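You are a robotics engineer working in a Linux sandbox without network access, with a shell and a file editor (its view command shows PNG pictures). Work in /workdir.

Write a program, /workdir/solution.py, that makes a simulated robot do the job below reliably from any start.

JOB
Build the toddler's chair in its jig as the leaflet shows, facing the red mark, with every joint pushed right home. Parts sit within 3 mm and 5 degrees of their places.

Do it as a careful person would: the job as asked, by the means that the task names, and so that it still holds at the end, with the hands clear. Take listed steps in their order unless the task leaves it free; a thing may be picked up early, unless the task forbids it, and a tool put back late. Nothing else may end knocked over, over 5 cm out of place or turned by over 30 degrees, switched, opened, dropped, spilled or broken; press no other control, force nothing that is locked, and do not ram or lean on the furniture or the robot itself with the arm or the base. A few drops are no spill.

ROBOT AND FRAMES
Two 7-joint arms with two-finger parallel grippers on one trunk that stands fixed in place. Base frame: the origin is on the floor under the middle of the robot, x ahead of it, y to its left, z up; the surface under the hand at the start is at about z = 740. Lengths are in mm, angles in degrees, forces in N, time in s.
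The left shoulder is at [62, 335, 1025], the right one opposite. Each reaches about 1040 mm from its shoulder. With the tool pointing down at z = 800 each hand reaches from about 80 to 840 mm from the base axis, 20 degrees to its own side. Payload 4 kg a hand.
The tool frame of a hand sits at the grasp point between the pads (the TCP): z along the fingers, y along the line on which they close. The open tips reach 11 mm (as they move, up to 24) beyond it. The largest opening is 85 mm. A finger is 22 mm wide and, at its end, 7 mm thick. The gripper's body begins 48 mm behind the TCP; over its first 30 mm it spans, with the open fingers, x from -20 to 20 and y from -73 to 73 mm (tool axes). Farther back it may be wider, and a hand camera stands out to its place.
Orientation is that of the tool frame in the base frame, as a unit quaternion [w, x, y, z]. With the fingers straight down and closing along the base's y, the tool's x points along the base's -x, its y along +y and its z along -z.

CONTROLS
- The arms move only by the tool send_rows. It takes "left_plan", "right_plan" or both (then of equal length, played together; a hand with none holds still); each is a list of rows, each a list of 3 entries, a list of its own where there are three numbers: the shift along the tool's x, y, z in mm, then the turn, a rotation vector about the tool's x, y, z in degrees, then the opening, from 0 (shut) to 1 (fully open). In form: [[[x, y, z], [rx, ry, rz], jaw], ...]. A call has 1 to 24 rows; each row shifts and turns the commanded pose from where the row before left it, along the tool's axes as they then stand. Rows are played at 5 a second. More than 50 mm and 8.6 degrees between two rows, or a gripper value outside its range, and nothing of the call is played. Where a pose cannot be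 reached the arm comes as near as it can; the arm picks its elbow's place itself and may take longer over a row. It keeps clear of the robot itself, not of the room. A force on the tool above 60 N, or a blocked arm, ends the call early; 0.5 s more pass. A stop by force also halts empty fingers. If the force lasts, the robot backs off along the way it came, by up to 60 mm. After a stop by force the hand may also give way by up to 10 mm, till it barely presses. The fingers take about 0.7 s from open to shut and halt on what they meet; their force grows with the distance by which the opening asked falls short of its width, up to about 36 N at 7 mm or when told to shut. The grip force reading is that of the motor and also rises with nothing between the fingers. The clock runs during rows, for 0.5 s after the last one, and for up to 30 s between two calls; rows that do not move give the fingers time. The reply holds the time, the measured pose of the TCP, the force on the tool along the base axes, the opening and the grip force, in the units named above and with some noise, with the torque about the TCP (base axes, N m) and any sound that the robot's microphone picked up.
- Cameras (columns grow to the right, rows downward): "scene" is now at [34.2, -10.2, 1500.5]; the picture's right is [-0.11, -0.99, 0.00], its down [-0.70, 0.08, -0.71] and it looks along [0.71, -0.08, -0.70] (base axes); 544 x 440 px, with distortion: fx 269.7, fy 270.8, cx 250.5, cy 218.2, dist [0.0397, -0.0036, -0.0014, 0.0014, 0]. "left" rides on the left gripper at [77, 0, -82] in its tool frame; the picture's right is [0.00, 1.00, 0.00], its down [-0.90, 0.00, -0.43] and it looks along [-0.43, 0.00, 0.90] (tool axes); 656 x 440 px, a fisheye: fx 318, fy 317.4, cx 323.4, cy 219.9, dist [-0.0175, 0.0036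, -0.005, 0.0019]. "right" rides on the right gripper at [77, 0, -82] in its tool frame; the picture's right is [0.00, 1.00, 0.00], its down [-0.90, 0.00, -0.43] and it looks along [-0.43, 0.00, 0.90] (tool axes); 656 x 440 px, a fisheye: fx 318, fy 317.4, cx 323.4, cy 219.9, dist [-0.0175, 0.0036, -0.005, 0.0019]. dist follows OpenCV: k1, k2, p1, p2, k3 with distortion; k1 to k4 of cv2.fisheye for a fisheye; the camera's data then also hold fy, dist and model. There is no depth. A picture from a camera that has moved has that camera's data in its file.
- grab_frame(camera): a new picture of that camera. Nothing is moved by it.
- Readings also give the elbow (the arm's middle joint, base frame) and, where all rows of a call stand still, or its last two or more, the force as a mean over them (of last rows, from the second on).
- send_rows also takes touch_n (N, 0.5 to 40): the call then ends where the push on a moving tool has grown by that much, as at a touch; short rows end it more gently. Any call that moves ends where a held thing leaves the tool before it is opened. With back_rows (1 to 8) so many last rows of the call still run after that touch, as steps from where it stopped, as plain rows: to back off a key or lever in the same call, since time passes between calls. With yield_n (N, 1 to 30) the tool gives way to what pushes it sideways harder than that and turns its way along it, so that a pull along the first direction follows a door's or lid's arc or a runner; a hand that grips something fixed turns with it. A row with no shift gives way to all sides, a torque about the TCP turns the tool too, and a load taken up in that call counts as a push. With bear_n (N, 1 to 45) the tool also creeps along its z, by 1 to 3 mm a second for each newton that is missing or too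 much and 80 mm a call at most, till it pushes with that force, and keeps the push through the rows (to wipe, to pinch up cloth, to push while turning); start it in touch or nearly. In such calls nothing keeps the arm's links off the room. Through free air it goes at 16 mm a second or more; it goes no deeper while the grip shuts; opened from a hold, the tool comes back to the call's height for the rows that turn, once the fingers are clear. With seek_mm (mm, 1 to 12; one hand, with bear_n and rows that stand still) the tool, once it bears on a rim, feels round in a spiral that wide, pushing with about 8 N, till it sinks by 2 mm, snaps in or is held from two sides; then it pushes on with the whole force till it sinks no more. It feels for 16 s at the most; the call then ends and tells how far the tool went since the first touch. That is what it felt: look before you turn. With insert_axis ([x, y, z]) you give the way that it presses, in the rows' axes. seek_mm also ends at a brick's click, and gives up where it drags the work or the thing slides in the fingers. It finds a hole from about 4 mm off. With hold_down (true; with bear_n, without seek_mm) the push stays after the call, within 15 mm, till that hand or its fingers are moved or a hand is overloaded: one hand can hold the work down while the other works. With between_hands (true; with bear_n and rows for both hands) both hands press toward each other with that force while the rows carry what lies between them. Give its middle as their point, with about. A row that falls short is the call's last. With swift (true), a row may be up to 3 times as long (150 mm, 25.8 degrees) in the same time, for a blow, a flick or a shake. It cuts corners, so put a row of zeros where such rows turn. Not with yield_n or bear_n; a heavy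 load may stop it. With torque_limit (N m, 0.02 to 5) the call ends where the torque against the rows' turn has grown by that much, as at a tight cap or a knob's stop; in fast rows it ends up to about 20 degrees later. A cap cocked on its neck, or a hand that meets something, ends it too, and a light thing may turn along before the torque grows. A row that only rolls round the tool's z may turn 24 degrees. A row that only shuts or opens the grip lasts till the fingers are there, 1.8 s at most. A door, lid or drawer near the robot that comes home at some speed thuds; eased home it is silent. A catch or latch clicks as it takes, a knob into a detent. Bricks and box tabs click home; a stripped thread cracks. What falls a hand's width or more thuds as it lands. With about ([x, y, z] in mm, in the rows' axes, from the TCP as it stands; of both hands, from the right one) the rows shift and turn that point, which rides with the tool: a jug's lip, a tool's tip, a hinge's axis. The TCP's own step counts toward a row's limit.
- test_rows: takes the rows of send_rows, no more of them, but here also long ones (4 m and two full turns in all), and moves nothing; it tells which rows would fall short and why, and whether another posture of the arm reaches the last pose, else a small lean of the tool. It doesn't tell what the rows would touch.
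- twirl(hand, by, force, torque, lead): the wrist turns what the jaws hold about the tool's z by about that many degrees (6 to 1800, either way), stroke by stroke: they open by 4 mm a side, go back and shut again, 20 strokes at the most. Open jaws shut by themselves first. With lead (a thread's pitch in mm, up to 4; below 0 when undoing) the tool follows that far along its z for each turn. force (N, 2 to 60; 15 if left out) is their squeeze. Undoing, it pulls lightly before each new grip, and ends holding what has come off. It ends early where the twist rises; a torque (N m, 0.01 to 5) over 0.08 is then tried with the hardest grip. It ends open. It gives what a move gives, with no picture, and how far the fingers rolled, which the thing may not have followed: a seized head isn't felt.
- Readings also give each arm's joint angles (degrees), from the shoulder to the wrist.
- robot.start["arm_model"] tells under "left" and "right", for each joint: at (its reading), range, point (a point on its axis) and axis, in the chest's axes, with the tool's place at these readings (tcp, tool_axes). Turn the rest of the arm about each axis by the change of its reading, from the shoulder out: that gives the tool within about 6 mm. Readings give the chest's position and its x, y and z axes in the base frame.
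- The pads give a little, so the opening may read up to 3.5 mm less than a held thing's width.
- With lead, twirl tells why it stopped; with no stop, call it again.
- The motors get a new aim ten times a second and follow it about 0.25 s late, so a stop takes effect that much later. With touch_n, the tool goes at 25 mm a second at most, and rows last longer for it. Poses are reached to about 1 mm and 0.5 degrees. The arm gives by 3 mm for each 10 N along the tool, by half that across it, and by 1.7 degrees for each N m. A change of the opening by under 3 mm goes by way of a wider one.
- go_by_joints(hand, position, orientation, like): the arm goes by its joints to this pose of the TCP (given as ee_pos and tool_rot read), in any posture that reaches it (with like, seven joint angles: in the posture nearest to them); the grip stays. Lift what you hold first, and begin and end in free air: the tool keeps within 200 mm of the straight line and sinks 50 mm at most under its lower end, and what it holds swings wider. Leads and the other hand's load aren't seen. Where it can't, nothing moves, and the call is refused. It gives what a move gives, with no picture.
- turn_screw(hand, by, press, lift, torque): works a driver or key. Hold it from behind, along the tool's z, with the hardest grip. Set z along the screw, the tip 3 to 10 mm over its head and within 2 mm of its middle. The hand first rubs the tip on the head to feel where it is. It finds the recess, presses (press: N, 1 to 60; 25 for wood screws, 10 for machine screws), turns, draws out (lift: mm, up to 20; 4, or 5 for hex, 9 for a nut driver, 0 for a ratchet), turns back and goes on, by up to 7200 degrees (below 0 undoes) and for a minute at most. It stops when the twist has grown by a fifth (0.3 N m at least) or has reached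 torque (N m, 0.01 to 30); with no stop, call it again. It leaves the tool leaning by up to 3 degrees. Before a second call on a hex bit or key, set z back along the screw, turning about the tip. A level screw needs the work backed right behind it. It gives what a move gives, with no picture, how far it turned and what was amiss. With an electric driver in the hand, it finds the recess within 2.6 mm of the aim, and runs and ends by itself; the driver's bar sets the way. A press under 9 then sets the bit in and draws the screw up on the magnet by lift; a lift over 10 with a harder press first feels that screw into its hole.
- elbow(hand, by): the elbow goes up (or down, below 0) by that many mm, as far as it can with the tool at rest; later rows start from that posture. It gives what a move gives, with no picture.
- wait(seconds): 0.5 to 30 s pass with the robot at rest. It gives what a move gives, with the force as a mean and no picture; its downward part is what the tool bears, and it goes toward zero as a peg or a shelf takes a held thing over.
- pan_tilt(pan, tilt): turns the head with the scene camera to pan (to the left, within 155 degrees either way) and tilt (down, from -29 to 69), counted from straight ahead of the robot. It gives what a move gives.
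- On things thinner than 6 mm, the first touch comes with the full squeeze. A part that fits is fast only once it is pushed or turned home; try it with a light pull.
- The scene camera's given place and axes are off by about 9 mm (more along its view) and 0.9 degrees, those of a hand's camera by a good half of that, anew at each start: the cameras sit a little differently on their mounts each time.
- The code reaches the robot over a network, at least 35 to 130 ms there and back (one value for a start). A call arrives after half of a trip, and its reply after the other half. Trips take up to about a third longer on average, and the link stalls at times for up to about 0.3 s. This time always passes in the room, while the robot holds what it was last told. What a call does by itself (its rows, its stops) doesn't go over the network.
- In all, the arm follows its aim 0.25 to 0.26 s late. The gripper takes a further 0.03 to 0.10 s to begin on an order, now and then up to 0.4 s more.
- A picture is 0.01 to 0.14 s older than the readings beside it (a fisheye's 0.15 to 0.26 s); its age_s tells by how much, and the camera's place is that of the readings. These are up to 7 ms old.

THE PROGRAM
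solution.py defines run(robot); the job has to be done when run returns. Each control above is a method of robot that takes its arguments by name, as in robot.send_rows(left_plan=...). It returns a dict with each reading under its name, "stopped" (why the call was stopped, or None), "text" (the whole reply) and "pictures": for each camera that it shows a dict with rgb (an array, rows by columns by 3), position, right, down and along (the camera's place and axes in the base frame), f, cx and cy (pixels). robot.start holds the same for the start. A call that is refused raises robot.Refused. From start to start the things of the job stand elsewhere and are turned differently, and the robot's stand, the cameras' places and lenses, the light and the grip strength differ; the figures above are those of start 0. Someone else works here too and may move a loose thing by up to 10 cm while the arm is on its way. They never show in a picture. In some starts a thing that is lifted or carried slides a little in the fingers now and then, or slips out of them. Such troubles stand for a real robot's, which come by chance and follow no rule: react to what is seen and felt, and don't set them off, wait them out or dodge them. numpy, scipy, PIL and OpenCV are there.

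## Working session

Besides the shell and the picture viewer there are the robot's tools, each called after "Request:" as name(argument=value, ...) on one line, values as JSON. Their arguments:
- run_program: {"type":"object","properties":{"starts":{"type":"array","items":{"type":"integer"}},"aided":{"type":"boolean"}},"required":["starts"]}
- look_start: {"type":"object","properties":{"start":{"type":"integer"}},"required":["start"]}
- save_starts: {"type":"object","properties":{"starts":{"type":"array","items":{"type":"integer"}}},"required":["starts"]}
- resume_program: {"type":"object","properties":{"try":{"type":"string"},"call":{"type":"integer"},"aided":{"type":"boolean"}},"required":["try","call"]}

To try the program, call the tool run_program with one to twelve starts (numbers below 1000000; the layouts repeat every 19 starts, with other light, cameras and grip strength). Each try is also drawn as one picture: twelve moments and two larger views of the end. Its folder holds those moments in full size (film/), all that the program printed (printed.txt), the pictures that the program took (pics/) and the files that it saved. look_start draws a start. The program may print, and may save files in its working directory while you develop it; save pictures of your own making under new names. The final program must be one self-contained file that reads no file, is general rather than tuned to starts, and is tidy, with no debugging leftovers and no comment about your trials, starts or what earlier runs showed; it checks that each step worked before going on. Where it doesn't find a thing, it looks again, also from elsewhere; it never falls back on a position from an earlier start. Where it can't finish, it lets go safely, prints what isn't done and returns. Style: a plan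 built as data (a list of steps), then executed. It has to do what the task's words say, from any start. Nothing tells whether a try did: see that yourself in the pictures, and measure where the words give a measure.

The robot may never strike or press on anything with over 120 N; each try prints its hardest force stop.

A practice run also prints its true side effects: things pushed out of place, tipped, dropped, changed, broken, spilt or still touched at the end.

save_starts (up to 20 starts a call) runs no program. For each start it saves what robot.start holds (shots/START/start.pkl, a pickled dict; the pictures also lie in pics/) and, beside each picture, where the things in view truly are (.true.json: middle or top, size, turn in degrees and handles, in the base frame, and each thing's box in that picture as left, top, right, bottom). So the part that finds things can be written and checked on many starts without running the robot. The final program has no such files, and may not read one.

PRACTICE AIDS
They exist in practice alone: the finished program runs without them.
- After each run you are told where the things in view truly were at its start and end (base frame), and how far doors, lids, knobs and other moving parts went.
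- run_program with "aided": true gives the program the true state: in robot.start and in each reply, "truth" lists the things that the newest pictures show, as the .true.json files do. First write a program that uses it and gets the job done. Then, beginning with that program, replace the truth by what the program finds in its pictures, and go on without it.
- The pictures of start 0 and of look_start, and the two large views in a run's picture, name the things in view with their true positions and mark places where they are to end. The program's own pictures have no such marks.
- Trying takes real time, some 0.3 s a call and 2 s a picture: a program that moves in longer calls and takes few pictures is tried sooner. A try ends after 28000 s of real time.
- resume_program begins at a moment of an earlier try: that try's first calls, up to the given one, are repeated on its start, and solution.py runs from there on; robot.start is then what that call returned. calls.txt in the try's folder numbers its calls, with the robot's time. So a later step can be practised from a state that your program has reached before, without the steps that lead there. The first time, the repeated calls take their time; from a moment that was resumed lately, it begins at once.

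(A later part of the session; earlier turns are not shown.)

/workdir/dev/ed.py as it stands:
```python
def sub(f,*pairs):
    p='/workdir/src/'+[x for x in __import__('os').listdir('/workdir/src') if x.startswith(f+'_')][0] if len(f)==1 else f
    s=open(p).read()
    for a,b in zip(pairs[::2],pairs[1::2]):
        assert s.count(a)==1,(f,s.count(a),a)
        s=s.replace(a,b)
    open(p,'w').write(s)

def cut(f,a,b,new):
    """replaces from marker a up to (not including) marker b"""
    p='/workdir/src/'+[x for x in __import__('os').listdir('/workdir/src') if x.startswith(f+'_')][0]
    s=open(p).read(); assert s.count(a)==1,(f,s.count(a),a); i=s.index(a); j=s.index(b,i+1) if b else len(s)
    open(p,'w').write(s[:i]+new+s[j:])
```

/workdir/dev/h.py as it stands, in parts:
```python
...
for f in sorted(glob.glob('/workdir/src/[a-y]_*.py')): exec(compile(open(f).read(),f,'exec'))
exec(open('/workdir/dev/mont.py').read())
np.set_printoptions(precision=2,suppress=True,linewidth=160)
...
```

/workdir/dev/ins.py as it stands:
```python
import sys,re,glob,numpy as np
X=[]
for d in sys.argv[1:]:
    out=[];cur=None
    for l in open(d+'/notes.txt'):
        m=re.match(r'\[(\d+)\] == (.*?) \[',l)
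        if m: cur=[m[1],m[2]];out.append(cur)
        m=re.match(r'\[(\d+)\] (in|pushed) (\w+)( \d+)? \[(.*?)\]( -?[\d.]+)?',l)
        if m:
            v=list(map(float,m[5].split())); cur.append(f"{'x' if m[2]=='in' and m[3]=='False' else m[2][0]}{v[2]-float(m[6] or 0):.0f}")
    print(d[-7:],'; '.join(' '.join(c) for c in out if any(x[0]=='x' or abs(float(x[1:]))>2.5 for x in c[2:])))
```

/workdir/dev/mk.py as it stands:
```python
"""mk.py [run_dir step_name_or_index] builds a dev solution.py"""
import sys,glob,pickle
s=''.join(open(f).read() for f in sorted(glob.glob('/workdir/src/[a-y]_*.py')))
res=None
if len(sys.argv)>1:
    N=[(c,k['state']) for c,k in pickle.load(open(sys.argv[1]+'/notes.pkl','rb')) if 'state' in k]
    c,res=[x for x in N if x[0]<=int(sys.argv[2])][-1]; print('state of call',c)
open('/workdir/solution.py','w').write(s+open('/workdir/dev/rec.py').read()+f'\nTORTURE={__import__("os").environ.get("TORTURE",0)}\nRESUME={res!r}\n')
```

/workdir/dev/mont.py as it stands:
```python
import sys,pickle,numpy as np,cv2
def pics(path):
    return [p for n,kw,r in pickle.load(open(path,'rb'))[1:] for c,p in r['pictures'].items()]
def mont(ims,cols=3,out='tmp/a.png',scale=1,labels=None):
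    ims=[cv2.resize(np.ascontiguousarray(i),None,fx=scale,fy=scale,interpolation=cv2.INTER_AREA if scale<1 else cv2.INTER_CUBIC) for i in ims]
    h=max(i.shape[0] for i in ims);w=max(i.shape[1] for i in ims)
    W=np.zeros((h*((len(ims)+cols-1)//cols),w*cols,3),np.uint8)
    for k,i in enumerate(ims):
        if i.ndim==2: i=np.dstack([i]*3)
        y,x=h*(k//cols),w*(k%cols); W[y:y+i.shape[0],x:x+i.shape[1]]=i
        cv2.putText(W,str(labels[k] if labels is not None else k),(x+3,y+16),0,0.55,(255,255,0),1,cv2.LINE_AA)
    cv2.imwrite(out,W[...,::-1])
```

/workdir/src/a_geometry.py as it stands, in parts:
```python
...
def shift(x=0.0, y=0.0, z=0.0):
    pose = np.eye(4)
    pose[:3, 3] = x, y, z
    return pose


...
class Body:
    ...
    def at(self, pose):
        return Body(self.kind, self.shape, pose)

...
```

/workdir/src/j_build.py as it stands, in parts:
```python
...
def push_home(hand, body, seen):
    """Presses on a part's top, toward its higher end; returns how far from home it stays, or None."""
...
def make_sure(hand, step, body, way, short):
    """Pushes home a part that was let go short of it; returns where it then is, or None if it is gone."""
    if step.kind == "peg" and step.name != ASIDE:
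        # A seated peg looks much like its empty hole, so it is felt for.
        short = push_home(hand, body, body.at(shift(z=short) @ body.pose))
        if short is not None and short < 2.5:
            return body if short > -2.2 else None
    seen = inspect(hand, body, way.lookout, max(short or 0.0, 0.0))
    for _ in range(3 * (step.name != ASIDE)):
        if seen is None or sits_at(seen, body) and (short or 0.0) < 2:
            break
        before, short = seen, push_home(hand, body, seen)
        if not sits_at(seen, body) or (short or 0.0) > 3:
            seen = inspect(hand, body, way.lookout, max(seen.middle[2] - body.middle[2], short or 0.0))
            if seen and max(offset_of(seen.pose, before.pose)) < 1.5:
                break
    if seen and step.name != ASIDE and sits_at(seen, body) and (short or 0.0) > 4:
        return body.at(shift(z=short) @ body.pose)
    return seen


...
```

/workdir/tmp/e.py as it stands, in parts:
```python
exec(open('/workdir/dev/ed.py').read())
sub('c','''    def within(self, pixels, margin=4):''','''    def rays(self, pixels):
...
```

View /workdir/runs/026_start8/film.png

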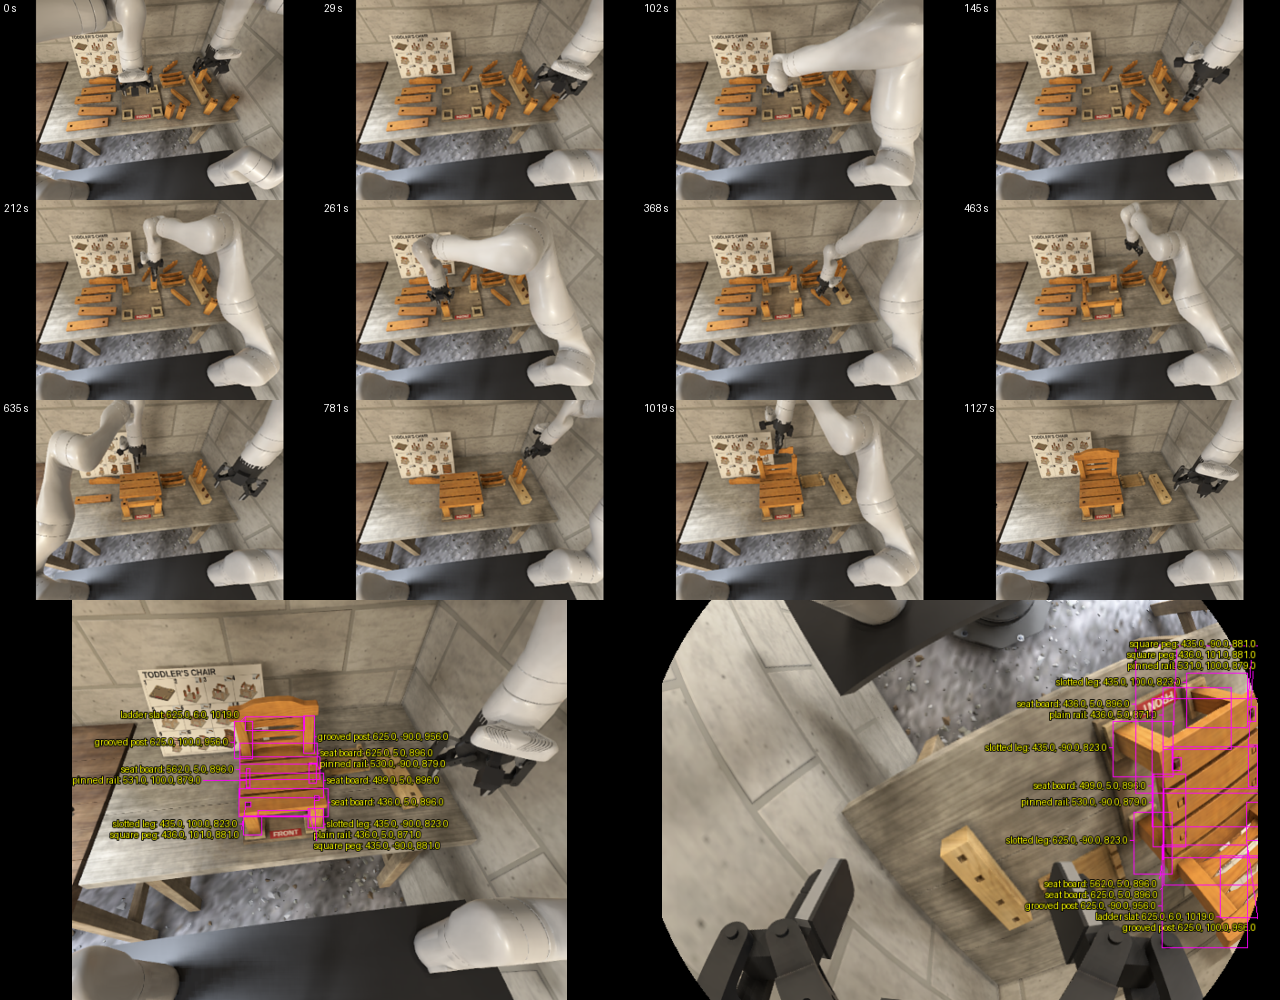

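Request:
run_program(starts=[19,20,22,26,28,29], aided=true)

```text
start 19: the program ran to its end; ended at 1266 s after 636 calls; force stops 0; side effects: none; picture: runs/027_start19/film.png
truly, at the start (base frame, mm): slotted leg middle [433.0, -223.0, 805.0], turned -44.0 degrees; slotted leg middle [459.0, -314.0, 805.0], turned 180.0 degrees; slotted leg middle [461.0, -416.0, 805.0], turned -139.0 degrees; slotted leg middle [581.0, -570.0, 805.0], turned -89.0 degrees; plain rail middle [520.0, -289.0, 757.0], turned 91.0 degrees; plain rail middle [575.0, -325.0, 757.0], turned -93.0 degrees; pinned rail middle [856.0, -79.0, 765.0], turned 13.0 degrees; pinned rail middle [634.0, -318.0, 765.0], turned -100.0 degrees; seat board middle [454.0, 283.0, 748.0], turned -87.0 degrees; seat board middle [539.0, 269.0, 748.0], turned -90.0 degrees; seat board middle [623.0, 260.0, 748.0], turned -88.0 degrees; seat board middle [728.0, 226.0, 748.0], turned -90.0 degrees; square peg middle [595.0, -482.0, 793.0], turned -83.0 degrees; square peg middle [650.0, -476.0, 793.0], turned -83.0 degrees; grooved post middle [724.0, -466.0, 844.0], turned -83.0 degrees; grooved post middle [788.0, -458.0, 844.0], turned 97.0 degrees
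truly, at the end (base frame, mm): slotted leg middle [485.0, 50.0, 823.0], turned -90.0 degrees; slotted leg middle [675.0, -140.0, 823.0], turned 90.0 degrees; slotted leg middle [675.0, 50.0, 823.0], turned -180.0 degrees; slotted leg middle [485.0, -140.0, 823.0], turned 0.0 degrees; plain rail middle [485.0, -45.0, 871.0], turned -90.0 degrees; pinned rail middle [580.0, -140.0, 879.0], turned 0.0 degrees; pinned rail middle [580.0, 50.0, 879.0], turned 0.0 degrees; seat board middle [675.0, -44.0, 896.0], turned -90.0 degrees; seat board middle [548.0, -45.0, 896.0], turned -90.0 degrees; seat board middle [611.0, -45.0, 896.0], turned 90.0 degrees; seat board middle [485.0, -45.0, 896.0], turned -90.0 degrees; square peg middle [485.0, 50.0, 881.0], turned -2.0 degrees; square peg middle [485.0, -140.0, 881.0], turned -1.0 degrees; grooved post middle [675.0, 50.0, 956.0], turned -90.0 degrees; grooved post middle [675.0, -140.0, 956.0], turned 90.0 degrees; ladder slat middle [675.0, -45.0, 941.0], turned -90.0 degrees
[260] TROUBLE rear middle board: the board has slid too far in the fingers 
[520] TROUBLE middle slat: the parts do not lie as they were last seen 
The chair is built.

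start 20: the program ran to its end; ended at 1239 s after 631 calls; force stops 0; side effects: none; picture: runs/027_start20/film.png
truly, at the start (base frame, mm): slotted leg middle [411.0, -134.0, 805.0], turned -178.0 degrees; slotted leg middle [431.0, -271.0, 805.0], turned -76.0 degrees; slotted leg middle [543.0, -526.0, 805.0], turned 62.0 degrees; slotted leg middle [632.0, -267.0, 805.0], turned 6.0 degrees; plain rail middle [524.0, -274.0, 757.0], turned -91.0 degrees; plain rail middle [575.0, -246.0, 757.0], turned -95.0 degrees; pinned rail middle [432.0, -481.0, 765.0], turned 123.0 degrees; pinned rail middle [774.0, -27.0, 765.0], turned 75.0 degrees; seat board middle [470.0, 318.0, 748.0], turned -90.0 degrees; seat board middle [552.0, 284.0, 748.0], turned -92.0 degrees; seat board middle [643.0, 326.0, 748.0], turned -91.0 degrees; seat board middle [727.0, 354.0, 748.0], turned 86.0 degrees; square peg middle [564.0, -445.0, 793.0], turned -87.0 degrees; square peg middle [618.0, -442.0, 793.0], turned -87.0 degrees; grooved post middle [693.0, -439.0, 844.0], turned -87.0 degrees; grooved post middle [758.0, -436.0, 844.0], turned 93.0 degrees
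truly, at the end (base frame, mm): slotted leg middle [675.0, 100.0, 823.0], turned 180.0 degrees; slotted leg middle [485.0, 100.0, 823.0], turned -90.0 degrees; slotted leg middle [485.0, -90.0, 823.0], turned 0.0 degrees; slotted leg middle [675.0, -90.0, 823.0], turned 90.0 degrees; plain rail middle [485.0, 5.0, 871.0], turned -90.0 degrees; pinned rail middle [580.0, 100.0, 879.0], turned 180.0 degrees; pinned rail middle [580.0, -90.0, 879.0], turned 0.0 degrees; seat board middle [549.0, 5.0, 896.0], turned -90.0 degrees; seat board middle [675.0, 5.0, 896.0], turned -90.0 degrees; seat board middle [611.0, 5.0, 896.0], turned -90.0 degrees; seat board middle [485.0, 5.0, 896.0], turned 90.0 degrees; square peg middle [485.0, 100.0, 881.0], turned -1.0 degrees; square peg middle [485.0, -90.0, 881.0], turned 0.0 degrees; grooved post middle [675.0, 100.0, 956.0], turned -90.0 degrees; grooved post middle [675.0, -90.0, 956.0], turned 90.0 degrees; ladder slat middle [675.0, 5.0, 941.0], turned -90.0 degrees
[509] TROUBLE middle slat: the parts do not lie as they were last seen 
The chair is built.

start 22: the program ran to its end; ended at 1328 s after 649 calls; force stops 0; side effects: none; picture: runs/027_start22/film.png
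truly, at the start (base frame, mm): slotted leg middle [454.0, -16.0, 805.0], turned -77.0 degrees; slotted leg middle [493.0, -186.0, 805.0], turned -53.0 degrees; slotted leg middle [739.0, -332.0, 805.0], turned 33.0 degrees; slotted leg middle [474.0, -286.0, 805.0], turned 132.0 degrees; plain rail middle [585.0, -267.0, 757.0], turned -109.0 degrees; plain rail middle [487.0, -414.0, 757.0], turned -83.0 degrees; pinned rail middle [669.0, -269.0, 765.0], turned 101.0 degrees; pinned rail middle [692.0, -531.0, 765.0], turned -1.0 degrees; seat board middle [479.0, 312.0, 748.0], turned -89.0 degrees; seat board middle [575.0, 316.0, 748.0], turned -94.0 degrees; seat board middle [679.0, 365.0, 748.0], turned 101.0 degrees; seat board middle [785.0, 374.0, 748.0], turned 91.0 degrees; square peg middle [595.0, -430.0, 793.0], turned -90.0 degrees; square peg middle [650.0, -430.0, 793.0], turned -90.0 degrees; grooved post middle [725.0, -430.0, 844.0], turned -90.0 degrees; grooved post middle [790.0, -430.0, 844.0], turned 90.0 degrees
truly, at the end (base frame, mm): slotted leg middle [725.0, 100.0, 823.0], turned 180.0 degrees; slotted leg middle [535.0, 100.0, 823.0], turned -90.0 degrees; slotted leg middle [725.0, -90.0, 823.0], turned 90.0 degrees; slotted leg middle [535.0, -90.0, 823.0], turned 0.0 degrees; plain rail middle [536.0, 5.0, 871.0], turned -90.0 degrees; pinned rail middle [630.0, 100.0, 879.0], turned 180.0 degrees; pinned rail middle [631.0, -90.0, 879.0], turned 0.0 degrees; seat board middle [725.0, 5.0, 896.0], turned -90.0 degrees; seat board middle [599.0, 5.0, 896.0], turned -90.0 degrees; seat board middle [662.0, 5.0, 896.0], turned 90.0 degrees; seat board middle [536.0, 5.0, 896.0], turned 90.0 degrees; square peg middle [536.0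, 100.0, 881.0], turned 0.0 degrees; square peg middle [536.0, -90.0, 881.0], turned -1.0 degrees; grooved post middle [725.0, 100.0, 956.0], turned -90.0 degrees; grooved post middle [725.0, -90.0, 956.0], turned 90.0 degrees; ladder slat middle [725.0, 4.0, 1019.0], turned -90.0 degrees
[178] TROUBLE front rail: the plain rail slipped out of the fingers thud
The chair is built.

start 26: the program ran to its end; ended at 1211 s after 611 calls; force stops 0; side effects: none; picture: runs/027_start26/film.png
truly, at the start (base frame, mm): slotted leg middle [398.0, -139.0, 805.0], turned -29.0 degrees; slotted leg middle [361.0, 27.0, 805.0], turned -44.0 degrees; slotted leg middle [401.0, -226.0, 805.0], turned 28.0 degrees; slotted leg middle [458.0, -432.0, 805.0], turned -56.0 degrees; plain rail middle [459.0, -173.0, 757.0], turned -87.0 degrees; plain rail middle [572.0, -178.0, 757.0], turned -94.0 degrees; pinned rail middle [615.0, -185.0, 765.0], turned 86.0 degrees; pinned rail middle [851.0, -88.0, 765.0], turned -88.0 degrees; seat board middle [390.0, 403.0, 748.0], turned -92.0 degrees; seat board middle [507.0, 469.0, 748.0], turned -89.0 degrees; seat board middle [585.0, 395.0, 748.0], turned -89.0 degrees; seat board middle [669.0, 384.0, 748.0], turned -90.0 degrees; square peg middle [495.0, -330.0, 793.0], turned -90.0 degrees; square peg middle [550.0, -330.0, 793.0], turned -90.0 degrees; grooved post middle [625.0, -330.0, 844.0], turned -90.0 degrees; grooved post middle [690.0, -330.0, 844.0], turned 90.0 degrees
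truly, at the end (base frame, mm): slotted leg middle [625.0, 10.0, 823.0], turned 90.0 degrees; slotted leg middle [625.0, 200.0, 823.0], turned 180.0 degrees; slotted leg middle [435.0, 10.0, 823.0], turned 0.0 degrees; slotted leg middle [435.0, 200.0, 823.0], turned -90.0 degrees; plain rail middle [435.0, 105.0, 871.0], turned -90.0 degrees; pinned rail middle [530.0, 200.0, 879.0], turned 180.0 degrees; pinned rail middle [530.0, 10.0, 879.0], turned 0.0 degrees; seat board middle [498.0, 105.0, 896.0], turned -90.0 degrees; seat board middle [624.0, 105.0, 896.0], turned -90.0 degrees; seat board middle [435.0, 105.0, 896.0], turned -90.0 degrees; seat board middle [561.0, 105.0, 896.0], turned -90.0 degrees; square peg middle [435.0, 200.0, 881.0], turned 1.0 degrees; square peg middle [435.0, 10.0, 881.0], turned 1.0 degrees; grooved post middle [625.0, 201.0, 956.0], turned -90.0 degrees; grooved post middle [625.0, 10.0, 956.0], turned 90.0 degrees; ladder slat middle [625.0, 105.0, 1019.0], turned -90.0 degrees
[323] TROUBLE back board: the fingers did not close on the board 
The chair is built.

start 28: the program ran to its end; ended at 1246 s after 627 calls; force stops 0; side effects: none; picture: runs/027_start28/film.png
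truly, at the start (base frame, mm): slotted leg middle [361.0, 54.0, 805.0], turned 132.0 degrees; slotted leg middle [389.0, -277.0, 805.0], turned -21.0 degrees; slotted leg middle [601.0, -536.0, 805.0], turned -135.0 degrees; slotted leg middle [404.0, -397.0, 805.0], turned -155.0 degrees; plain rail middle [475.0, -248.0, 757.0], turned -97.0 degrees; plain rail middle [529.0, -261.0, 757.0], turned -90.0 degrees; pinned rail middle [876.0, -89.0, 765.0], turned -78.0 degrees; pinned rail middle [576.0, -271.0, 765.0], turned 87.0 degrees; seat board middle [393.0, 264.0, 748.0], turned -93.0 degrees; seat board middle [496.0, 319.0, 748.0], turned -93.0 degrees; seat board middle [592.0, 330.0, 748.0], turned -94.0 degrees; seat board middle [673.0, 305.0, 748.0], turned -89.0 degrees; square peg middle [492.0, -427.0, 793.0], turned -99.0 degrees; square peg middle [546.0, -435.0, 793.0], turned -99.0 degrees; grooved post middle [620.0, -447.0, 844.0], turned -99.0 degrees; grooved post middle [684.0, -457.0, 844.0], turned 81.0 degrees
truly, at the end (base frame, mm): slotted leg middle [625.0, 100.0, 823.0], turned 180.0 degrees; slotted leg middle [625.0, -90.0, 823.0], turned 90.0 degrees; slotted leg middle [435.0, -90.0, 823.0], turned 0.0 degrees; slotted leg middle [435.0, 100.0, 823.0], turned -90.0 degrees; plain rail middle [435.0, 5.0, 871.0], turned -90.0 degrees; pinned rail middle [531.0, -90.0, 879.0], turned 0.0 degrees; pinned rail middle [530.0, 100.0, 879.0], turned 180.0 degrees; seat board middle [499.0, 5.0, 896.0], turned -90.0 degrees; seat board middle [562.0, 5.0, 896.0], turned -90.0 degrees; seat board middle [625.0, 5.0, 896.0], turned -90.0 degrees; seat board middle [435.0, 5.0, 896.0], turned -90.0 degrees; square peg middle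 [435.0, 100.0, 881.0], turned 0.0 degrees; square peg middle [436.0, -90.0, 881.0], turned 1.0 degrees; grooved post middle [625.0, 100.0, 956.0], turned -90.0 degrees; grooved post middle [625.0, -90.0, 956.0], turned 90.0 degrees; ladder slat middle [626.0, 5.0, 980.0], turned -90.0 degrees
[531] TROUBLE middle slat: the slat does not sit right 
The chair is built.

start 29: the program ran to its end; ended at 1190 s after 608 calls; force stops 0; side effects: none; picture: runs/027_start29/film.png
truly, at the start (base frame, mm): slotted leg middle [539.0, -515.0, 805.0], turned 177.0 degrees; slotted leg middle [423.0, -198.0, 805.0], turned -155.0 degrees; slotted leg middle [443.0, -268.0, 805.0], turned -48.0 degrees; slotted leg middle [457.0, -497.0, 805.0], turned -34.0 degrees; plain rail middle [511.0, -273.0, 757.0], turned -98.0 degrees; plain rail middle [576.0, -270.0, 757.0], turned -91.0 degrees; pinned rail middle [624.0, -269.0, 765.0], turned -99.0 degrees; pinned rail middle [681.0, -275.0, 765.0], turned -85.0 degrees; seat board middle [451.0, 353.0, 748.0], turned -94.0 degrees; seat board middle [542.0, 317.0, 748.0], turned -91.0 degrees; seat board middle [630.0, 280.0, 748.0], turned -86.0 degrees; seat board middle [721.0, 294.0, 748.0], turned -93.0 degrees; square peg middle [530.0, -409.0, 793.0], turned -94.0 degrees; square peg middle [585.0, -413.0, 793.0], turned -94.0 degrees; grooved post middle [660.0, -419.0, 844.0], turned -94.0 degrees; grooved post middle [725.0, -424.0, 844.0], turned 86.0 degrees
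truly, at the end (base frame, mm): slotted leg middle [485.0, 100.0, 823.0], turned -90.0 degrees; slotted leg middle [675.0, 100.0, 823.0], turned 180.0 degrees; slotted leg middle [485.0, -90.0, 823.0], turned 0.0 degrees; slotted leg middle [675.0, -90.0, 823.0], turned 90.0 degrees; plain rail middle [485.0, 5.0, 871.0], turned -90.0 degrees; pinned rail middle [580.0, -90.0, 879.0], turned 0.0 degrees; pinned rail middle [580.0, 100.0, 879.0], turned 0.0 degrees; seat board middle [485.0, 5.0, 896.0], turned -90.0 degrees; seat board middle [549.0, 5.0, 896.0], turned -90.0 degrees; seat board middle [612.0, 5.0, 896.0], turned -90.0 degrees; seat board middle [675.0, 5.0, 896.0], turned -90.0 degrees; square peg middle [486.0, 101.0, 881.0], turned 0.0 degrees; square peg middle [486.0, -90.0, 881.0], turned -1.0 degrees; grooved post middle [675.0, 100.0, 956.0], turned -90.0 degrees; grooved post middle [675.0, -90.0, 956.0], turned 90.0 degrees; ladder slat middle [675.0, 5.0, 941.0], turned -90.0 degrees
The chair is built.
```

```bash
cd /workdir; cp -r src tmp/src_bak4; python dev/ins.py runs/027*; show(){ awk -v a=$2 -v b=$3 '{n=substr($1,2,length($1)-2)+0} n>=a&&n<=b' runs/$1/notes.txt | cut -c1-150; echo; }; show 027_start26 310 345; show 027_start28 485 570; show 027_start19 238 300; cat > dev/ends.py <<'E'
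import sys,glob,cv2,numpy as np,os
exec(open('/workdir/dev/mont.py').read())
ims=[]
for d in sys.argv[1:]:
    f=sorted(glob.glob(d+'/pics/*_[lr]*.png'),key=lambda f:int(os.path.basename(f).split('_')[0]))[-2]
    im=cv2.imread(f)[...,::-1].copy(); cv2.putText(im,d.split('_')[-1],(200,30),0,1,(255,255,0),2); ims.append(im[:,108:548])
mont(ims,3)
E
python dev/ends.py runs/027*
```

```text
start19 
start20 147 back rail x34 i-0
start22 188 front rail x34 i1
start26 223 right rail x35 x35 i1
start28 221 right rail x34 x34 i1
start29 198 left rail x31 x31 i-1; 310 back board i-3 p-0
[310] pushed True 0 [ 0.2 -0.3  0.5]
[311] == back board [584.1 395.3 748. ] l s5/0 r-5,0 g1.5 e9
[316] seen [ 0.1  0.1 -0.   0.   0.  -0. ] [0.84, 331.81]
[320] BAD GRIP False 0.0 [-0.7 -0.8  0.  -0.   0.1  0.1]
[323] TROUBLE back board: the fingers did not close on the board 
[323] == search board [584.2 395.5 748. ]
[336] rack [ 0.4  0.1 -0.   0.  -0.   0.1] [0.7, 876.11]
[336] FOUND board [674.3 415.3 748.2] [90.1 19.8  0.2] lean 179 [0.75, 956.36] true [ 0.7 -0.3 -0.2] tilt 0
[336] == back board [506.4 468.6 748. ] l s0/0 r0,0 g0 e13
[339] seen [ 0.1  0.4 -0.   0.   0.  -0.1] [0.81, 335.63]

[486] seen [-0.4 -0.5  0.  -0.   0.  -0.2] [0.71, 175.26]
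[497] held 7.9 [-0.1 -0.   0.5 -0.1 -0.   0. ] [0.76, 0.69, 0.68, 0.69] 
[505] in True [ 0.4  0.2  1.2  0.1 -0.  -0. ] -0.0 (0, 0)
[511] placed [-1.7  0.4 -4.4 -0.4  3.3 -0.1] [0.48, 0.64] 
[514] placed [-1.9 -0.5  4.6 -0.   2.   0.1] [0.41, 0.63] 
[517] placed [-1.7 -0.4  5.  -0.4  1.3  0. ] [0.54, 0.65] 
[520] pushed True 0 [-0.1  0.2  0.5]
[525] placed [-1.7 -0.4 -5.7 -2.7  3.2 -0.3] [0.49, 0.66] 
[528] placed [-2.   1.4  4.9 -0.   2.1  0. ] [0.39, 0.63] 
[531] placed [-1.8 -0.1  5.2 -0.1  1.4  0.1] [0.55, 0.68] 
[531] TROUBLE middle slat: the slat does not sit right 
[531] == middle slat [623.5   5.5 984.5] l s15/15 r0,0 g0 e0
[537] seen [ 1.1  1.1 -0.   0.  -0.2 -0.2] [0.63, 270.33]
[546] held 8.1 [-0.2 -0.  -3.5  0.   0.  -0.1] [0.6, 0.61, 0.64, 0.56] 
[554] in True [ 0.5 -0.4  1.4 -0.   0.1 -0. ] 0.0 (0, 0)
[560] placed [-2.1  1.3 -6.5 -1.2  5.7 -0.3] [0.43, 0.61] 
[563] placed [-2.3 -2.2  4.3 -1.   3.8 -0.2] [0.53, 0.59] 
[566] placed [ 1.3 -0.3  0.   0.   0.   0.1] [0.61, 0.6] 
[566] == highest slat [ 751.3 -249.5  767.3] r s15/15 r0,0 g0 e0
[570] seen [-0.7 -0.3 -0.   0.  -0.  -0. ] [0.63, 211.09]

[243] placed [0.3 0.3 0.  0.  0.  0.1] [0.73, 0.75] true [ 1.5 -0.2 -0. ] tilt 0
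[243] == rear middle board [623.1 259.8 748. ] l s0/0 r0,0 g0 e0
[247] seen [-0.1 -0.8  0.  -0.  -0.   0. ] [0.78, 334.27]
[256] LENGTHWISE board -87.0 30.452464810676044 7.440284909163981
[256] held 56.1 [-0.6 86.4 -0.   0.5  0.1  0.5] [0.46, 0.46, 0.47, 0.47] true [-0.1  1.  -0.3] tilt 0
[260] LENGTHWISE board -87.75 51.37423741476255 2.740712729549873
[260] held 56.1 [-0.5 87.5 -0.6  0.  -0.   0.5] [0.4, 0.39, 0.39, 0.4, 0.45] true [-0.1  0.1  0.1] tilt 1
[260] TROUBLE rear middle board: the board has slid too far in the fingers 
[264] held 56.1 [-0.1  0.1 -0.1  0.2  0.  -0.1] [0.76, 0.76, 0.77, 0.77] true [1.1 0.6 0.4] tilt 0
[270] in True [-0.3  0.5  0.1  0.1  0.2  0.1] 0.0 (0, 0)
[272] == rear middle board [629.5 275.2 748. ] l s0/0 r0,0 g0 e0
[276] seen [-0.3  0.5  0.  -0.   0.  -0. ] [0.77, 334.37]
[285] held 55.9 [-0.7  0.   0.3  0.2  0.  -0.2] [0.68, 0.55, 0.55, 0.57] true [ 0.7  0.8 -0.5] tilt 0
[291] in True [ 0.4 -0.2  0.   0.2  0.1 -0. ] 0.0 (0, 0)
[297] placed [ 0.7  0.1 -0.1 -0.   0.   0. ] [0.73, 0.74] true [ 0.8 -0.2 -0. ] tilt 0
[297] == front middle board [538.4 269.4 748. ] l s0/0 r0,0 g1.5 e9
```

View /workdir/tmp/a.png

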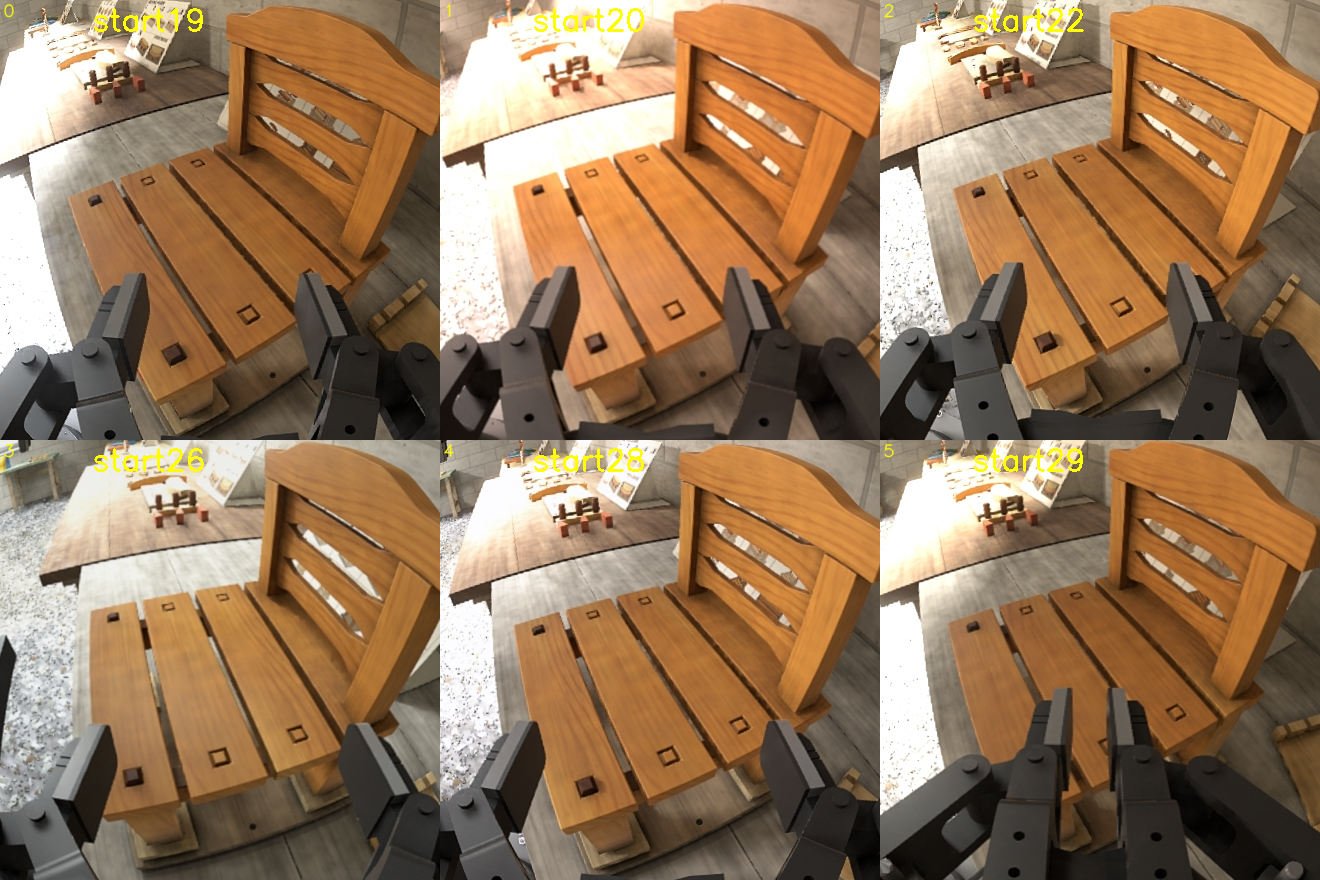

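```bash
cd /workdir && export OMP_NUM_THREADS=1 && python - <<'E'
exec(open('dev/ed.py').read())
sub('j','''        before, short = seen, push_home(hand, body, seen)
''','''        before, short = seen, push_home(hand, body, seen)
        off_place = seen.middle - body.middle
        # Touch tells a height better than the cameras do.
        if short is not None and abs(short) < 2 and abs(off_place[2]) < 8:
            seen = seen.at(shift(z=-off_place[2]) @ seen.pose)
''')
E
TORTURE=0.22 python dev/mk.py
```

```text
(no output)
```

Request:
run_program(starts=[21,23,30,31,35,36], aided=true)

```text
start 21: the program ran to its end; ended at 1808 s after 860 calls; force stops 1, the hardest at 63 N; side effects: tc board2 on the floor; tc peg1 on the floor; tc peg2 on the floor; tc rail1 is still touched; tc board3 is still touched; tc post1 is still touched; picture: runs/028_start21/film.png
truly, at the start (base frame, mm): slotted leg middle [359.0, -153.0, 805.0], turned -138.0 degrees; slotted leg middle [431.0, -200.0, 805.0], turned 171.0 degrees; slotted leg middle [472.0, -286.0, 805.0], turned -11.0 degrees; slotted leg middle [386.0, -332.0, 805.0], turned -98.0 degrees; plain rail middle [793.0, -119.0, 757.0], turned 172.0 degrees; plain rail middle [534.0, -275.0, 757.0], turned -94.0 degrees; pinned rail middle [584.0, -255.0, 765.0], turned -93.0 degrees; pinned rail middle [651.0, -283.0, 765.0], turned -83.0 degrees; seat board middle [390.0, 318.0, 748.0], turned -94.0 degrees; seat board middle [500.0, 286.0, 748.0], turned -91.0 degrees; seat board middle [596.0, 328.0, 748.0], turned -90.0 degrees; seat board middle [682.0, 314.0, 748.0], turned -91.0 degrees; square peg middle [485.0, -419.0, 793.0], turned -90.0 degrees; square peg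 middle [540.0, -419.0, 793.0], turned -90.0 degrees; grooved post middle [615.0, -419.0, 844.0], turned -90.0 degrees; grooved post middle [680.0, -418.0, 844.0], turned 90.0 degrees
truly, at the end (base frame, mm): slotted leg middle [274.0, 86.0, 715.0], turned -90.0 degrees; slotted leg middle [163.0, 85.0, 859.0], turned 0.0 degrees; slotted leg middle [163.0, -104.0, 860.0], turned 90.0 degrees; slotted leg middle [274.0, -104.0, 715.0], turned 180.0 degrees; plain rail middle [91.0, -63.0, 149.0], turned -126.0 degrees; plain rail middle [122.0, -9.0, 834.0], turned -90.0 degrees; pinned rail middle [171.0, -104.0, 751.0], turned 180.0 degrees; pinned rail middle [171.0, 85.0, 751.0], turned 180.0 degrees; seat board middle [100.0, -9.0, 822.0], turned -90.0 degrees; seat board middle [419.0, -89.0, 8.0], turned -152.0 degrees; seat board middle [129.0, -10.0, 748.0], turned -90.0 degrees; seat board middle [182.0, -1.0, 74.0], turned 80.0 degrees; square peg middle [249.0, -173.0, 6.0], turned -161.0 degrees; grooved post middle [47.0, -104.0, 792.0], turned 90.0 degrees; grooved post middle [47.0, 85.0, 792.0], turned -90.0 degrees; ladder slat middle [710.0, -273.0, 767.0], turned -92.0 degrees
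[231] TROUBLE right rail: the pinned rail slipped out of the fingers 
[360] TROUBLE front board: the board slipped out of the fingers 
[445] TROUBLE right peg: the peg slipped out of the fingers 
[468] TROUBLE right peg: the fingers did not close on the peg 
[489] TROUBLE right peg: the fingers did not close on the peg 
[594] TROUBLE left post: the post slipped out of the fingers 
[610] TROUBLE left post: the parts do not lie as they were last seen 
[692] TROUBLE right post: the board under it has shifted 
[697] TROUBLE back board: stopped (right hand): the force on the tool passed its limit at 63 N (the readings are from after the stop); the commanded pose is now the measured one 
[751] TROUBLE back board: a board is nowhere to be seen 
[803] TROUBLE back board: a board is nowhere to be seen 
[859] TROUBLE back board: a board is nowhere to be seen 
Not done: back board, right post, lowest slat, middle slat, highest slat, top rail, putting the rack back, looking the chair over.

start 23: the program ran to its end; ended at 2096 s after 1005 calls; force stops 0; side effects: none; picture: runs/028_start23/film.png
truly, at the start (base frame, mm): slotted leg middle [472.0, -213.0, 805.0], turned -150.0 degrees; slotted leg middle [442.0, -323.0, 805.0], turned -137.0 degrees; slotted leg middle [658.0, -539.0, 805.0], turned -168.0 degrees; slotted leg middle [455.0, -491.0, 805.0], turned 134.0 degrees; plain rail middle [376.0, -263.0, 757.0], turned 80.0 degrees; plain rail middle [564.0, -292.0, 757.0], turned 98.0 degrees; pinned rail middle [735.0, 13.0, 765.0], turned 111.0 degrees; pinned rail middle [654.0, -278.0, 765.0], turned -95.0 degrees; seat board middle [384.0, 297.0, 748.0], turned -91.0 degrees; seat board middle [467.0, 308.0, 748.0], turned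 -90.0 degrees; seat board middle [580.0, 352.0, 748.0], turned 85.0 degrees; seat board middle [676.0, 336.0, 748.0], turned -92.0 degrees; square peg middle [539.0, -451.0, 793.0], turned -87.0 degrees; square peg middle [594.0, -448.0, 793.0], turned -87.0 degrees; grooved post middle [669.0, -444.0, 844.0], turned -87.0 degrees; grooved post middle [734.0, -441.0, 844.0], turned 93.0 degrees
truly, at the end (base frame, mm): slotted leg middle [625.0, -90.0, 823.0], turned 90.0 degrees; slotted leg middle [435.0, 100.0, 823.0], turned -90.0 degrees; slotted leg middle [435.0, -90.0, 823.0], turned 1.0 degrees; slotted leg middle [625.0, 100.0, 823.0], turned -180.0 degrees; plain rail middle [435.0, 5.0, 871.0], turned 90.0 degrees; pinned rail middle [530.0, -90.0, 879.0], turned 180.0 degrees; seat board middle [562.0, 5.0, 896.0], turned -90.0 degrees; seat board middle [499.0, 5.0, 896.0], turned -90.0 degrees; seat board middle [435.0, 5.0, 896.0], turned 90.0 degrees; seat board middle [625.0, 5.0, 896.0], turned -90.0 degrees; square peg middle [435.0, -90.0, 881.0], turned 0.0 degrees; grooved post middle [625.0, 100.0, 956.0], turned -90.0 degrees; grooved post middle [625.0, -90.0, 956.0], turned 91.0 degrees; ladder slat middle [625.0, 6.0, 941.0], turned -90.0 degrees; ladder slat middle [625.0, 5.0, 980.0], turned -90.0 degrees; ladder slat middle [783.0, 34.0, 744.0], turned 72.0 degrees
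[266] TROUBLE rear middle board: the board slipped out of the fingers 
[290] TROUBLE rear middle board: the board slipped out of the fingers 
[315] TROUBLE rear middle board: the board slipped out of the fingers 
[412] TROUBLE front board: the parts do not lie as they were last seen 
[434] TROUBLE front board: the board slipped out of the fingers 
[491] TROUBLE left peg: the peg slipped out of the fingers 
[584] TROUBLE right peg: the peg slipped out of the fingers 
[709] TROUBLE middle slat: the parts do not lie as they were last seen 
[734] TROUBLE middle slat: the slat slipped out of the fingers 
[783] TROUBLE highest slat: the fingers did not close on the slat 
[807] TROUBLE highest slat: the slat slipped out of the fingers 
[838] TROUBLE highest slat: the slat slipped out of the fingers 
[908] TROUBLE highest slat: the fingers did not close on the slat 
[938] TROUBLE highest slat: stopped in row 2 (right hand): the held thing left the tool; the commanded pose is now the measured one 
[942] TROUBLE highest slat: the parts do not lie as they were last seen 
[971] TROUBLE highest slat: the fingers did not close on the slat 
[1004] TROUBLE highest slat: the fingers did not close on the slat 
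Not done: highest slat, top rail, putting the rack back, looking the chair over.

start 30: the program ran to its end; ended at 1613 s after 774 calls; force stops 0; side effects: none; picture: runs/028_start30/film.png
truly, at the start (base frame, mm): slotted leg middle [421.0, 27.0, 805.0], turned 80.0 degrees; slotted leg middle [421.0, -419.0, 805.0], turned 102.0 degrees; slotted leg middle [418.0, -116.0, 805.0], turned 159.0 degrees; slotted leg middle [503.0, -422.0, 805.0], turned -22.0 degrees; plain rail middle [453.0, -247.0, 757.0], turned 62.0 degrees; plain rail middle [721.0, -520.0, 757.0], turned 17.0 degrees; pinned rail middle [625.0, -231.0, 765.0], turned 62.0 degrees; pinned rail middle [483.0, -353.0, 765.0], turned 2.0 degrees; seat board middle [437.0, 289.0, 748.0], turned -87.0 degrees; seat board middle [531.0, 298.0, 748.0], turned -82.0 degrees; seat board middle [639.0, 345.0, 748.0], turned -92.0 degrees; seat board middle [720.0, 342.0, 748.0], turned -89.0 degrees; square peg middle [611.0, -397.0, 793.0], turned -90.0 degrees; square peg middle [666.0, -397.0, 793.0], turned -90.0 degrees; grooved post middle [741.0, -398.0, 844.0], turned -90.0 degrees; grooved post middle [806.0, -398.0, 844.0], turned 90.0 degrees
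truly, at the end (base frame, mm): slotted leg middle [685.0, 103.0, 838.0], turned 179.0 degrees; slotted leg middle [491.0, -90.0, 837.0], turned 0.0 degrees; slotted leg middle [497.0, 101.0, 837.0], turned -90.0 degrees; slotted leg middle [679.0, -90.0, 824.0], turned 90.0 degrees; plain rail middle [493.0, 6.0, 885.0], turned 89.0 degrees; pinned rail middle [588.0, -90.0, 890.0], turned 0.0 degrees; pinned rail middle [590.0, 101.0, 894.0], turned 0.0 degrees; seat board middle [559.0, 5.0, 913.0], turned -90.0 degrees; seat board middle [622.0, 5.0, 909.0], turned -90.0 degrees; seat board middle [492.0, 5.0, 913.0], turned -91.0 degrees; seat board middle [685.0, 4.0, 905.0], turned -91.0 degrees; square peg middle [495.0, 101.0, 895.0], turned -1.0 degrees; square peg middle [491.0, -90.0, 895.0], turned -91.0 degrees; grooved post middle [690.0, 95.0, 972.0], turned -91.0 degrees; grooved post middle [686.0, -92.0, 960.0], turned 0.0 degrees; ladder slat middle [743.0, -255.0, 768.0], turned -95.0 degrees
[184] TROUBLE front rail: the plain rail slipped out of the fingers 
[260] TROUBLE left rail: the pinned rail slipped out of the fingers 
[282] TROUBLE left rail: the pinned rail slipped out of the fingers 
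[364] TROUBLE rear middle board: the board slipped out of the fingers 
[393] TROUBLE front middle board: the board slipped out of the fingers 
[443] TROUBLE front board: the board slipped out of the fingers 
[512] TROUBLE right peg: the peg slipped out of the fingers 
[555] TROUBLE left post: the parts do not lie as they were last seen 
[590] TROUBLE right post: the post slipped out of the fingers 
[635] TROUBLE right post: the parts do not lie as they were last seen 
[652] TROUBLE right post: the post has slid too far in the fingers 
[708] TROUBLE right post: a post is nowhere to be seen 
[759] TROUBLE right post: a post is nowhere to be seen 
Not done: right post, lowest slat, middle slat, highest slat, top rail, putting the rack back, looking the chair over.

start 31: the program ran to its end; ended at 716 s after 335 calls; force stops 0; side effects: none; picture: runs/028_start31/film.png
truly, at the start (base frame, mm): slotted leg middle [533.0, -220.0, 805.0], turned 127.0 degrees; slotted leg middle [486.0, -413.0, 805.0], turned 25.0 degrees; slotted leg middle [381.0, -126.0, 805.0], turned -33.0 degrees; slotted leg middle [378.0, -419.0, 805.0], turned 126.0 degrees; plain rail middle [453.0, -133.0, 757.0], turned -84.0 degrees; plain rail middle [599.0, -45.0, 757.0], turned -177.0 degrees; pinned rail middle [892.0, -74.0, 765.0], turned 90.0 degrees; pinned rail middle [615.0, -161.0, 765.0], turned -79.0 degrees; seat board middle [394.0, 395.0, 748.0], turned -90.0 degrees; seat board middle [494.0, 405.0, 748.0], turned -92.0 degrees; seat board middle [573.0, 413.0, 748.0], turned -92.0 degrees; seat board middle [658.0, 425.0, 748.0], turned -89.0 degrees; square peg middle [445.0, -340.0, 793.0], turned -84.0 degrees; square peg middle [499.0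, -334.0, 793.0], turned -84.0 degrees; grooved post middle [574.0, -327.0, 844.0], turned -84.0 degrees; grooved post middle [639.0, -321.0, 844.0], turned 96.0 degrees
truly, at the end (base frame, mm): slotted leg middle [625.0, 10.0, 823.0], turned 90.0 degrees; slotted leg middle [420.0, 585.0, 805.0], turned 180.0 degrees; slotted leg middle [625.0, 200.0, 823.0], turned 180.0 degrees; slotted leg middle [435.0, 200.0, 823.0], turned -90.0 degrees; plain rail middle [453.0, -133.0, 757.0], turned -84.0 degrees; plain rail middle [600.0, -39.0, 757.0], turned -180.0 degrees; pinned rail middle [892.0, -74.0, 765.0], turned 90.0 degrees; pinned rail middle [623.0, -190.0, 765.0], turned -80.0 degrees; seat board middle [394.0, 395.0, 748.0], turned -90.0 degrees; seat board middle [494.0, 405.0, 748.0], turned -92.0 degrees; seat board middle [573.0, 413.0, 748.0], turned -92.0 degrees; seat board middle [658.0, 425.0, 748.0], turned -89.0 degrees; square peg middle [445.0, -340.0, 793.0], turned -84.0 degrees; square peg middle [499.0, -334.0, 793.0], turned -84.0 degrees; grooved post middle [574.0, -327.0, 844.0], turned -84.0 degrees; grooved post middle [639.0, -321.0, 844.0], turned 96.0 degrees
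[136] TROUBLE front right leg: the leg slipped out of the fingers 
[158] TROUBLE front right leg: the leg slipped out of the fingers 
[172] TROUBLE front right leg: the parts do not lie as they were last seen 
[203] TROUBLE front right leg: the leg has slid too far in the fingers 
[225] TROUBLE front right leg: the parts do not lie as they were last seen 
[228] TROUBLE front right leg: the parts do not lie as they were last seen 
[248] TROUBLE front right leg: the leg has slid too far in the fingers 
[273] TROUBLE front right leg: the parts do not lie as they were last seen 
[288] TROUBLE front right leg: the leg slipped out of the fingers 
Not done: front right leg, back rail, front rail, left rail, right rail, rear middle board, front middle board, back board, front board, left peg, right peg, left post, right post, lowest slat, middle slat, highest slat, top rail, putting the rack back, looking the chair over.

start 35: the program ran to its end; ended at 1771 s after 837 calls; force stops 0; side effects: tc side1 was dropped, not set down; tc rail1 was dropped, not set down; picture: runs/028_start35/film.png
truly, at the start (base frame, mm): slotted leg middle [465.0, -417.0, 805.0], turned 126.0 degrees; slotted leg middle [386.0, -283.0, 805.0], turned 119.0 degrees; slotted leg middle [380.0, -395.0, 805.0], turned -110.0 degrees; slotted leg middle [413.0, -525.0, 805.0], turned 44.0 degrees; plain rail middle [730.0, -514.0, 757.0], turned 2.0 degrees; plain rail middle [491.0, -279.0, 757.0], turned -123.0 degrees; pinned rail middle [797.0, -87.0, 765.0], turned -56.0 degrees; pinned rail middle [584.0, -247.0, 765.0], turned -95.0 degrees; seat board middle [392.0, 309.0, 748.0], turned -92.0 degrees; seat board middle [473.0, 314.0, 748.0], turned -92.0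 degrees; seat board middle [593.0, 315.0, 748.0], turned -90.0 degrees; seat board middle [675.0, 317.0, 748.0], turned -87.0 degrees; square peg middle [567.0, -426.0, 793.0], turned -89.0 degrees; square peg middle [622.0, -425.0, 793.0], turned -89.0 degrees; grooved post middle [697.0, -423.0, 844.0], turned -89.0 degrees; grooved post middle [762.0, -422.0, 844.0], turned 91.0 degrees
truly, at the end (base frame, mm): slotted leg middle [435.0, -90.0, 823.0], turned 0.0 degrees; slotted leg middle [625.0, -90.0, 823.0], turned 0.0 degrees; slotted leg middle [435.0, 100.0, 823.0], turned -90.0 degrees; slotted leg middle [625.0, 100.0, 823.0], turned -180.0 degrees; plain rail middle [435.0, 5.0, 871.0], turned 90.0 degrees; plain rail middle [626.0, 5.0, 871.0], turned -90.0 degrees; pinned rail middle [554.0, 32.0, 767.0], turned -6.0 degrees; pinned rail middle [530.0, 100.0, 879.0], turned 0.0 degrees; seat board middle [392.0, 309.0, 748.0], turned -92.0 degrees; seat board middle [473.0, 314.0, 748.0], turned -92.0 degrees; seat board middle [593.0, 315.0, 748.0], turned -90.0 degrees; seat board middle [675.0, 317.0, 748.0], turned -87.0 degrees; square peg middle [567.0, -427.0, 793.0], turned -89.0 degrees; square peg middle [622.0, -425.0, 793.0], turned -89.0 degrees; grooved post middle [697.0, -423.0, 844.0], turned -89.0 degrees; grooved post middle [762.0, -422.0, 844.0], turned 91.0 degrees
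[62] TROUBLE back left leg: the leg slipped out of the fingers 
[115] TROUBLE back right leg: the leg slipped out of the fingers 
[231] TROUBLE back rail: the plain rail slipped out of the fingers 
[255] TROUBLE back rail: the plain rail slipped out of the fingers 
[378] TROUBLE front rail: the plain rail slipped out of the fingers 
[408] TROUBLE front rail: the plain rail slipped out of the fingers 
[450] TROUBLE left rail: the parts do not lie as they were last seen 
[593] TROUBLE right rail: the pinned rail does not go into its place 
[623] TROUBLE right rail: the pinned rail slipped out of the fingers 
[685] TROUBLE right rail: the pinned rail slipped out of the fingers 
[706] TROUBLE right rail: the right arm has no clear way 
[832] TROUBLE right rail: the pinned rail does not go into its place 
Not done: right rail, rear middle board, front middle board, back board, front board, left peg, right peg, left post, right post, lowest slat, middle slat, highest slat, top rail, putting the rack back, looking the chair over.

start 36: the program ran to its end; ended at 990 s after 404 calls; force stops 0; side effects: none; picture: runs/028_start36/film.png
truly, at the start (base frame, mm): slotted leg middle [372.0, -192.0, 805.0], turned 61.0 degrees; slotted leg middle [479.0, -513.0, 805.0], turned -28.0 degrees; slotted leg middle [399.0, -315.0, 805.0], turned 148.0 degrees; slotted leg middle [402.0, -488.0, 805.0], turned 167.0 degrees; plain rail middle [486.0, -245.0, 757.0], turned -71.0 degrees; plain rail middle [737.0, -114.0, 757.0], turned -160.0 degrees; pinned rail middle [569.0, -268.0, 765.0], turned -101.0 degrees; pinned rail middle [631.0, -275.0, 765.0], turned -90.0 degrees; seat board middle [410.0, 332.0, 748.0], turned -89.0 degrees; seat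 board middle [493.0, 305.0, 748.0], turned -90.0 degrees; seat board middle [587.0, 325.0, 748.0], turned 92.0 degrees; seat board middle [673.0, 302.0, 748.0], turned -89.0 degrees; square peg middle [576.0, -506.0, 793.0], turned -62.0 degrees; square peg middle [624.0, -479.0, 793.0], turned -62.0 degrees; grooved post middle [690.0, -444.0, 844.0], turned -62.0 degrees; grooved post middle [747.0, -413.0, 844.0], turned 118.0 degrees
truly, at the end (base frame, mm): slotted leg middle [625.0, -90.0, 823.0], turned 90.0 degrees; slotted leg middle [435.0, -90.0, 823.0], turned 0.0 degrees; slotted leg middle [435.0, 100.0, 823.0], turned -90.0 degrees; slotted leg middle [625.0, 100.0, 823.0], turned -180.0 degrees; plain rail middle [790.0, 323.0, 759.0], turned -80.0 degrees; plain rail middle [626.0, 6.0, 871.0], turned -90.0 degrees; pinned rail middle [569.0, -268.0, 765.0], turned -101.0 degrees; pinned rail middle [631.0, -275.0, 765.0], turned -90.0 degrees; seat board middle [410.0, 332.0, 748.0], turned -89.0 degrees; seat board middle [493.0, 305.0, 748.0], turned -90.0 degrees; seat board middle [587.0, 325.0, 748.0], turned 92.0 degrees; seat board middle [673.0, 302.0, 748.0], turned -89.0 degrees; square peg middle [576.0, -506.0, 793.0], turned -62.0 degrees; square peg middle [624.0, -479.0, 793.0], turned -62.0 degrees; grooved post middle [690.0, -444.0, 844.0], turned -62.0 degrees; grooved post middle [747.0, -413.0, 844.0], turned 118.0 degrees
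[134] TROUBLE front right leg: the leg slipped out of the fingers 
[194] TROUBLE back rail: the plain rail slipped out of the fingers 
[221] TROUBLE back rail: the plain rail slipped out of the fingers 
[321] TROUBLE front rail: the plain rail slipped out of the fingers 
[348] TROUBLE front rail: the plain rail slipped out of the fingers 
[403] TROUBLE front rail: no hand can bring a plain rail to its place 
Not done: front rail, left rail, right rail, rear middle board, front middle board, back board, front board, left peg, right peg, left post, right post, lowest slat, middle slat, highest slat, top rail, putting the rack back, looking the chair over.
```

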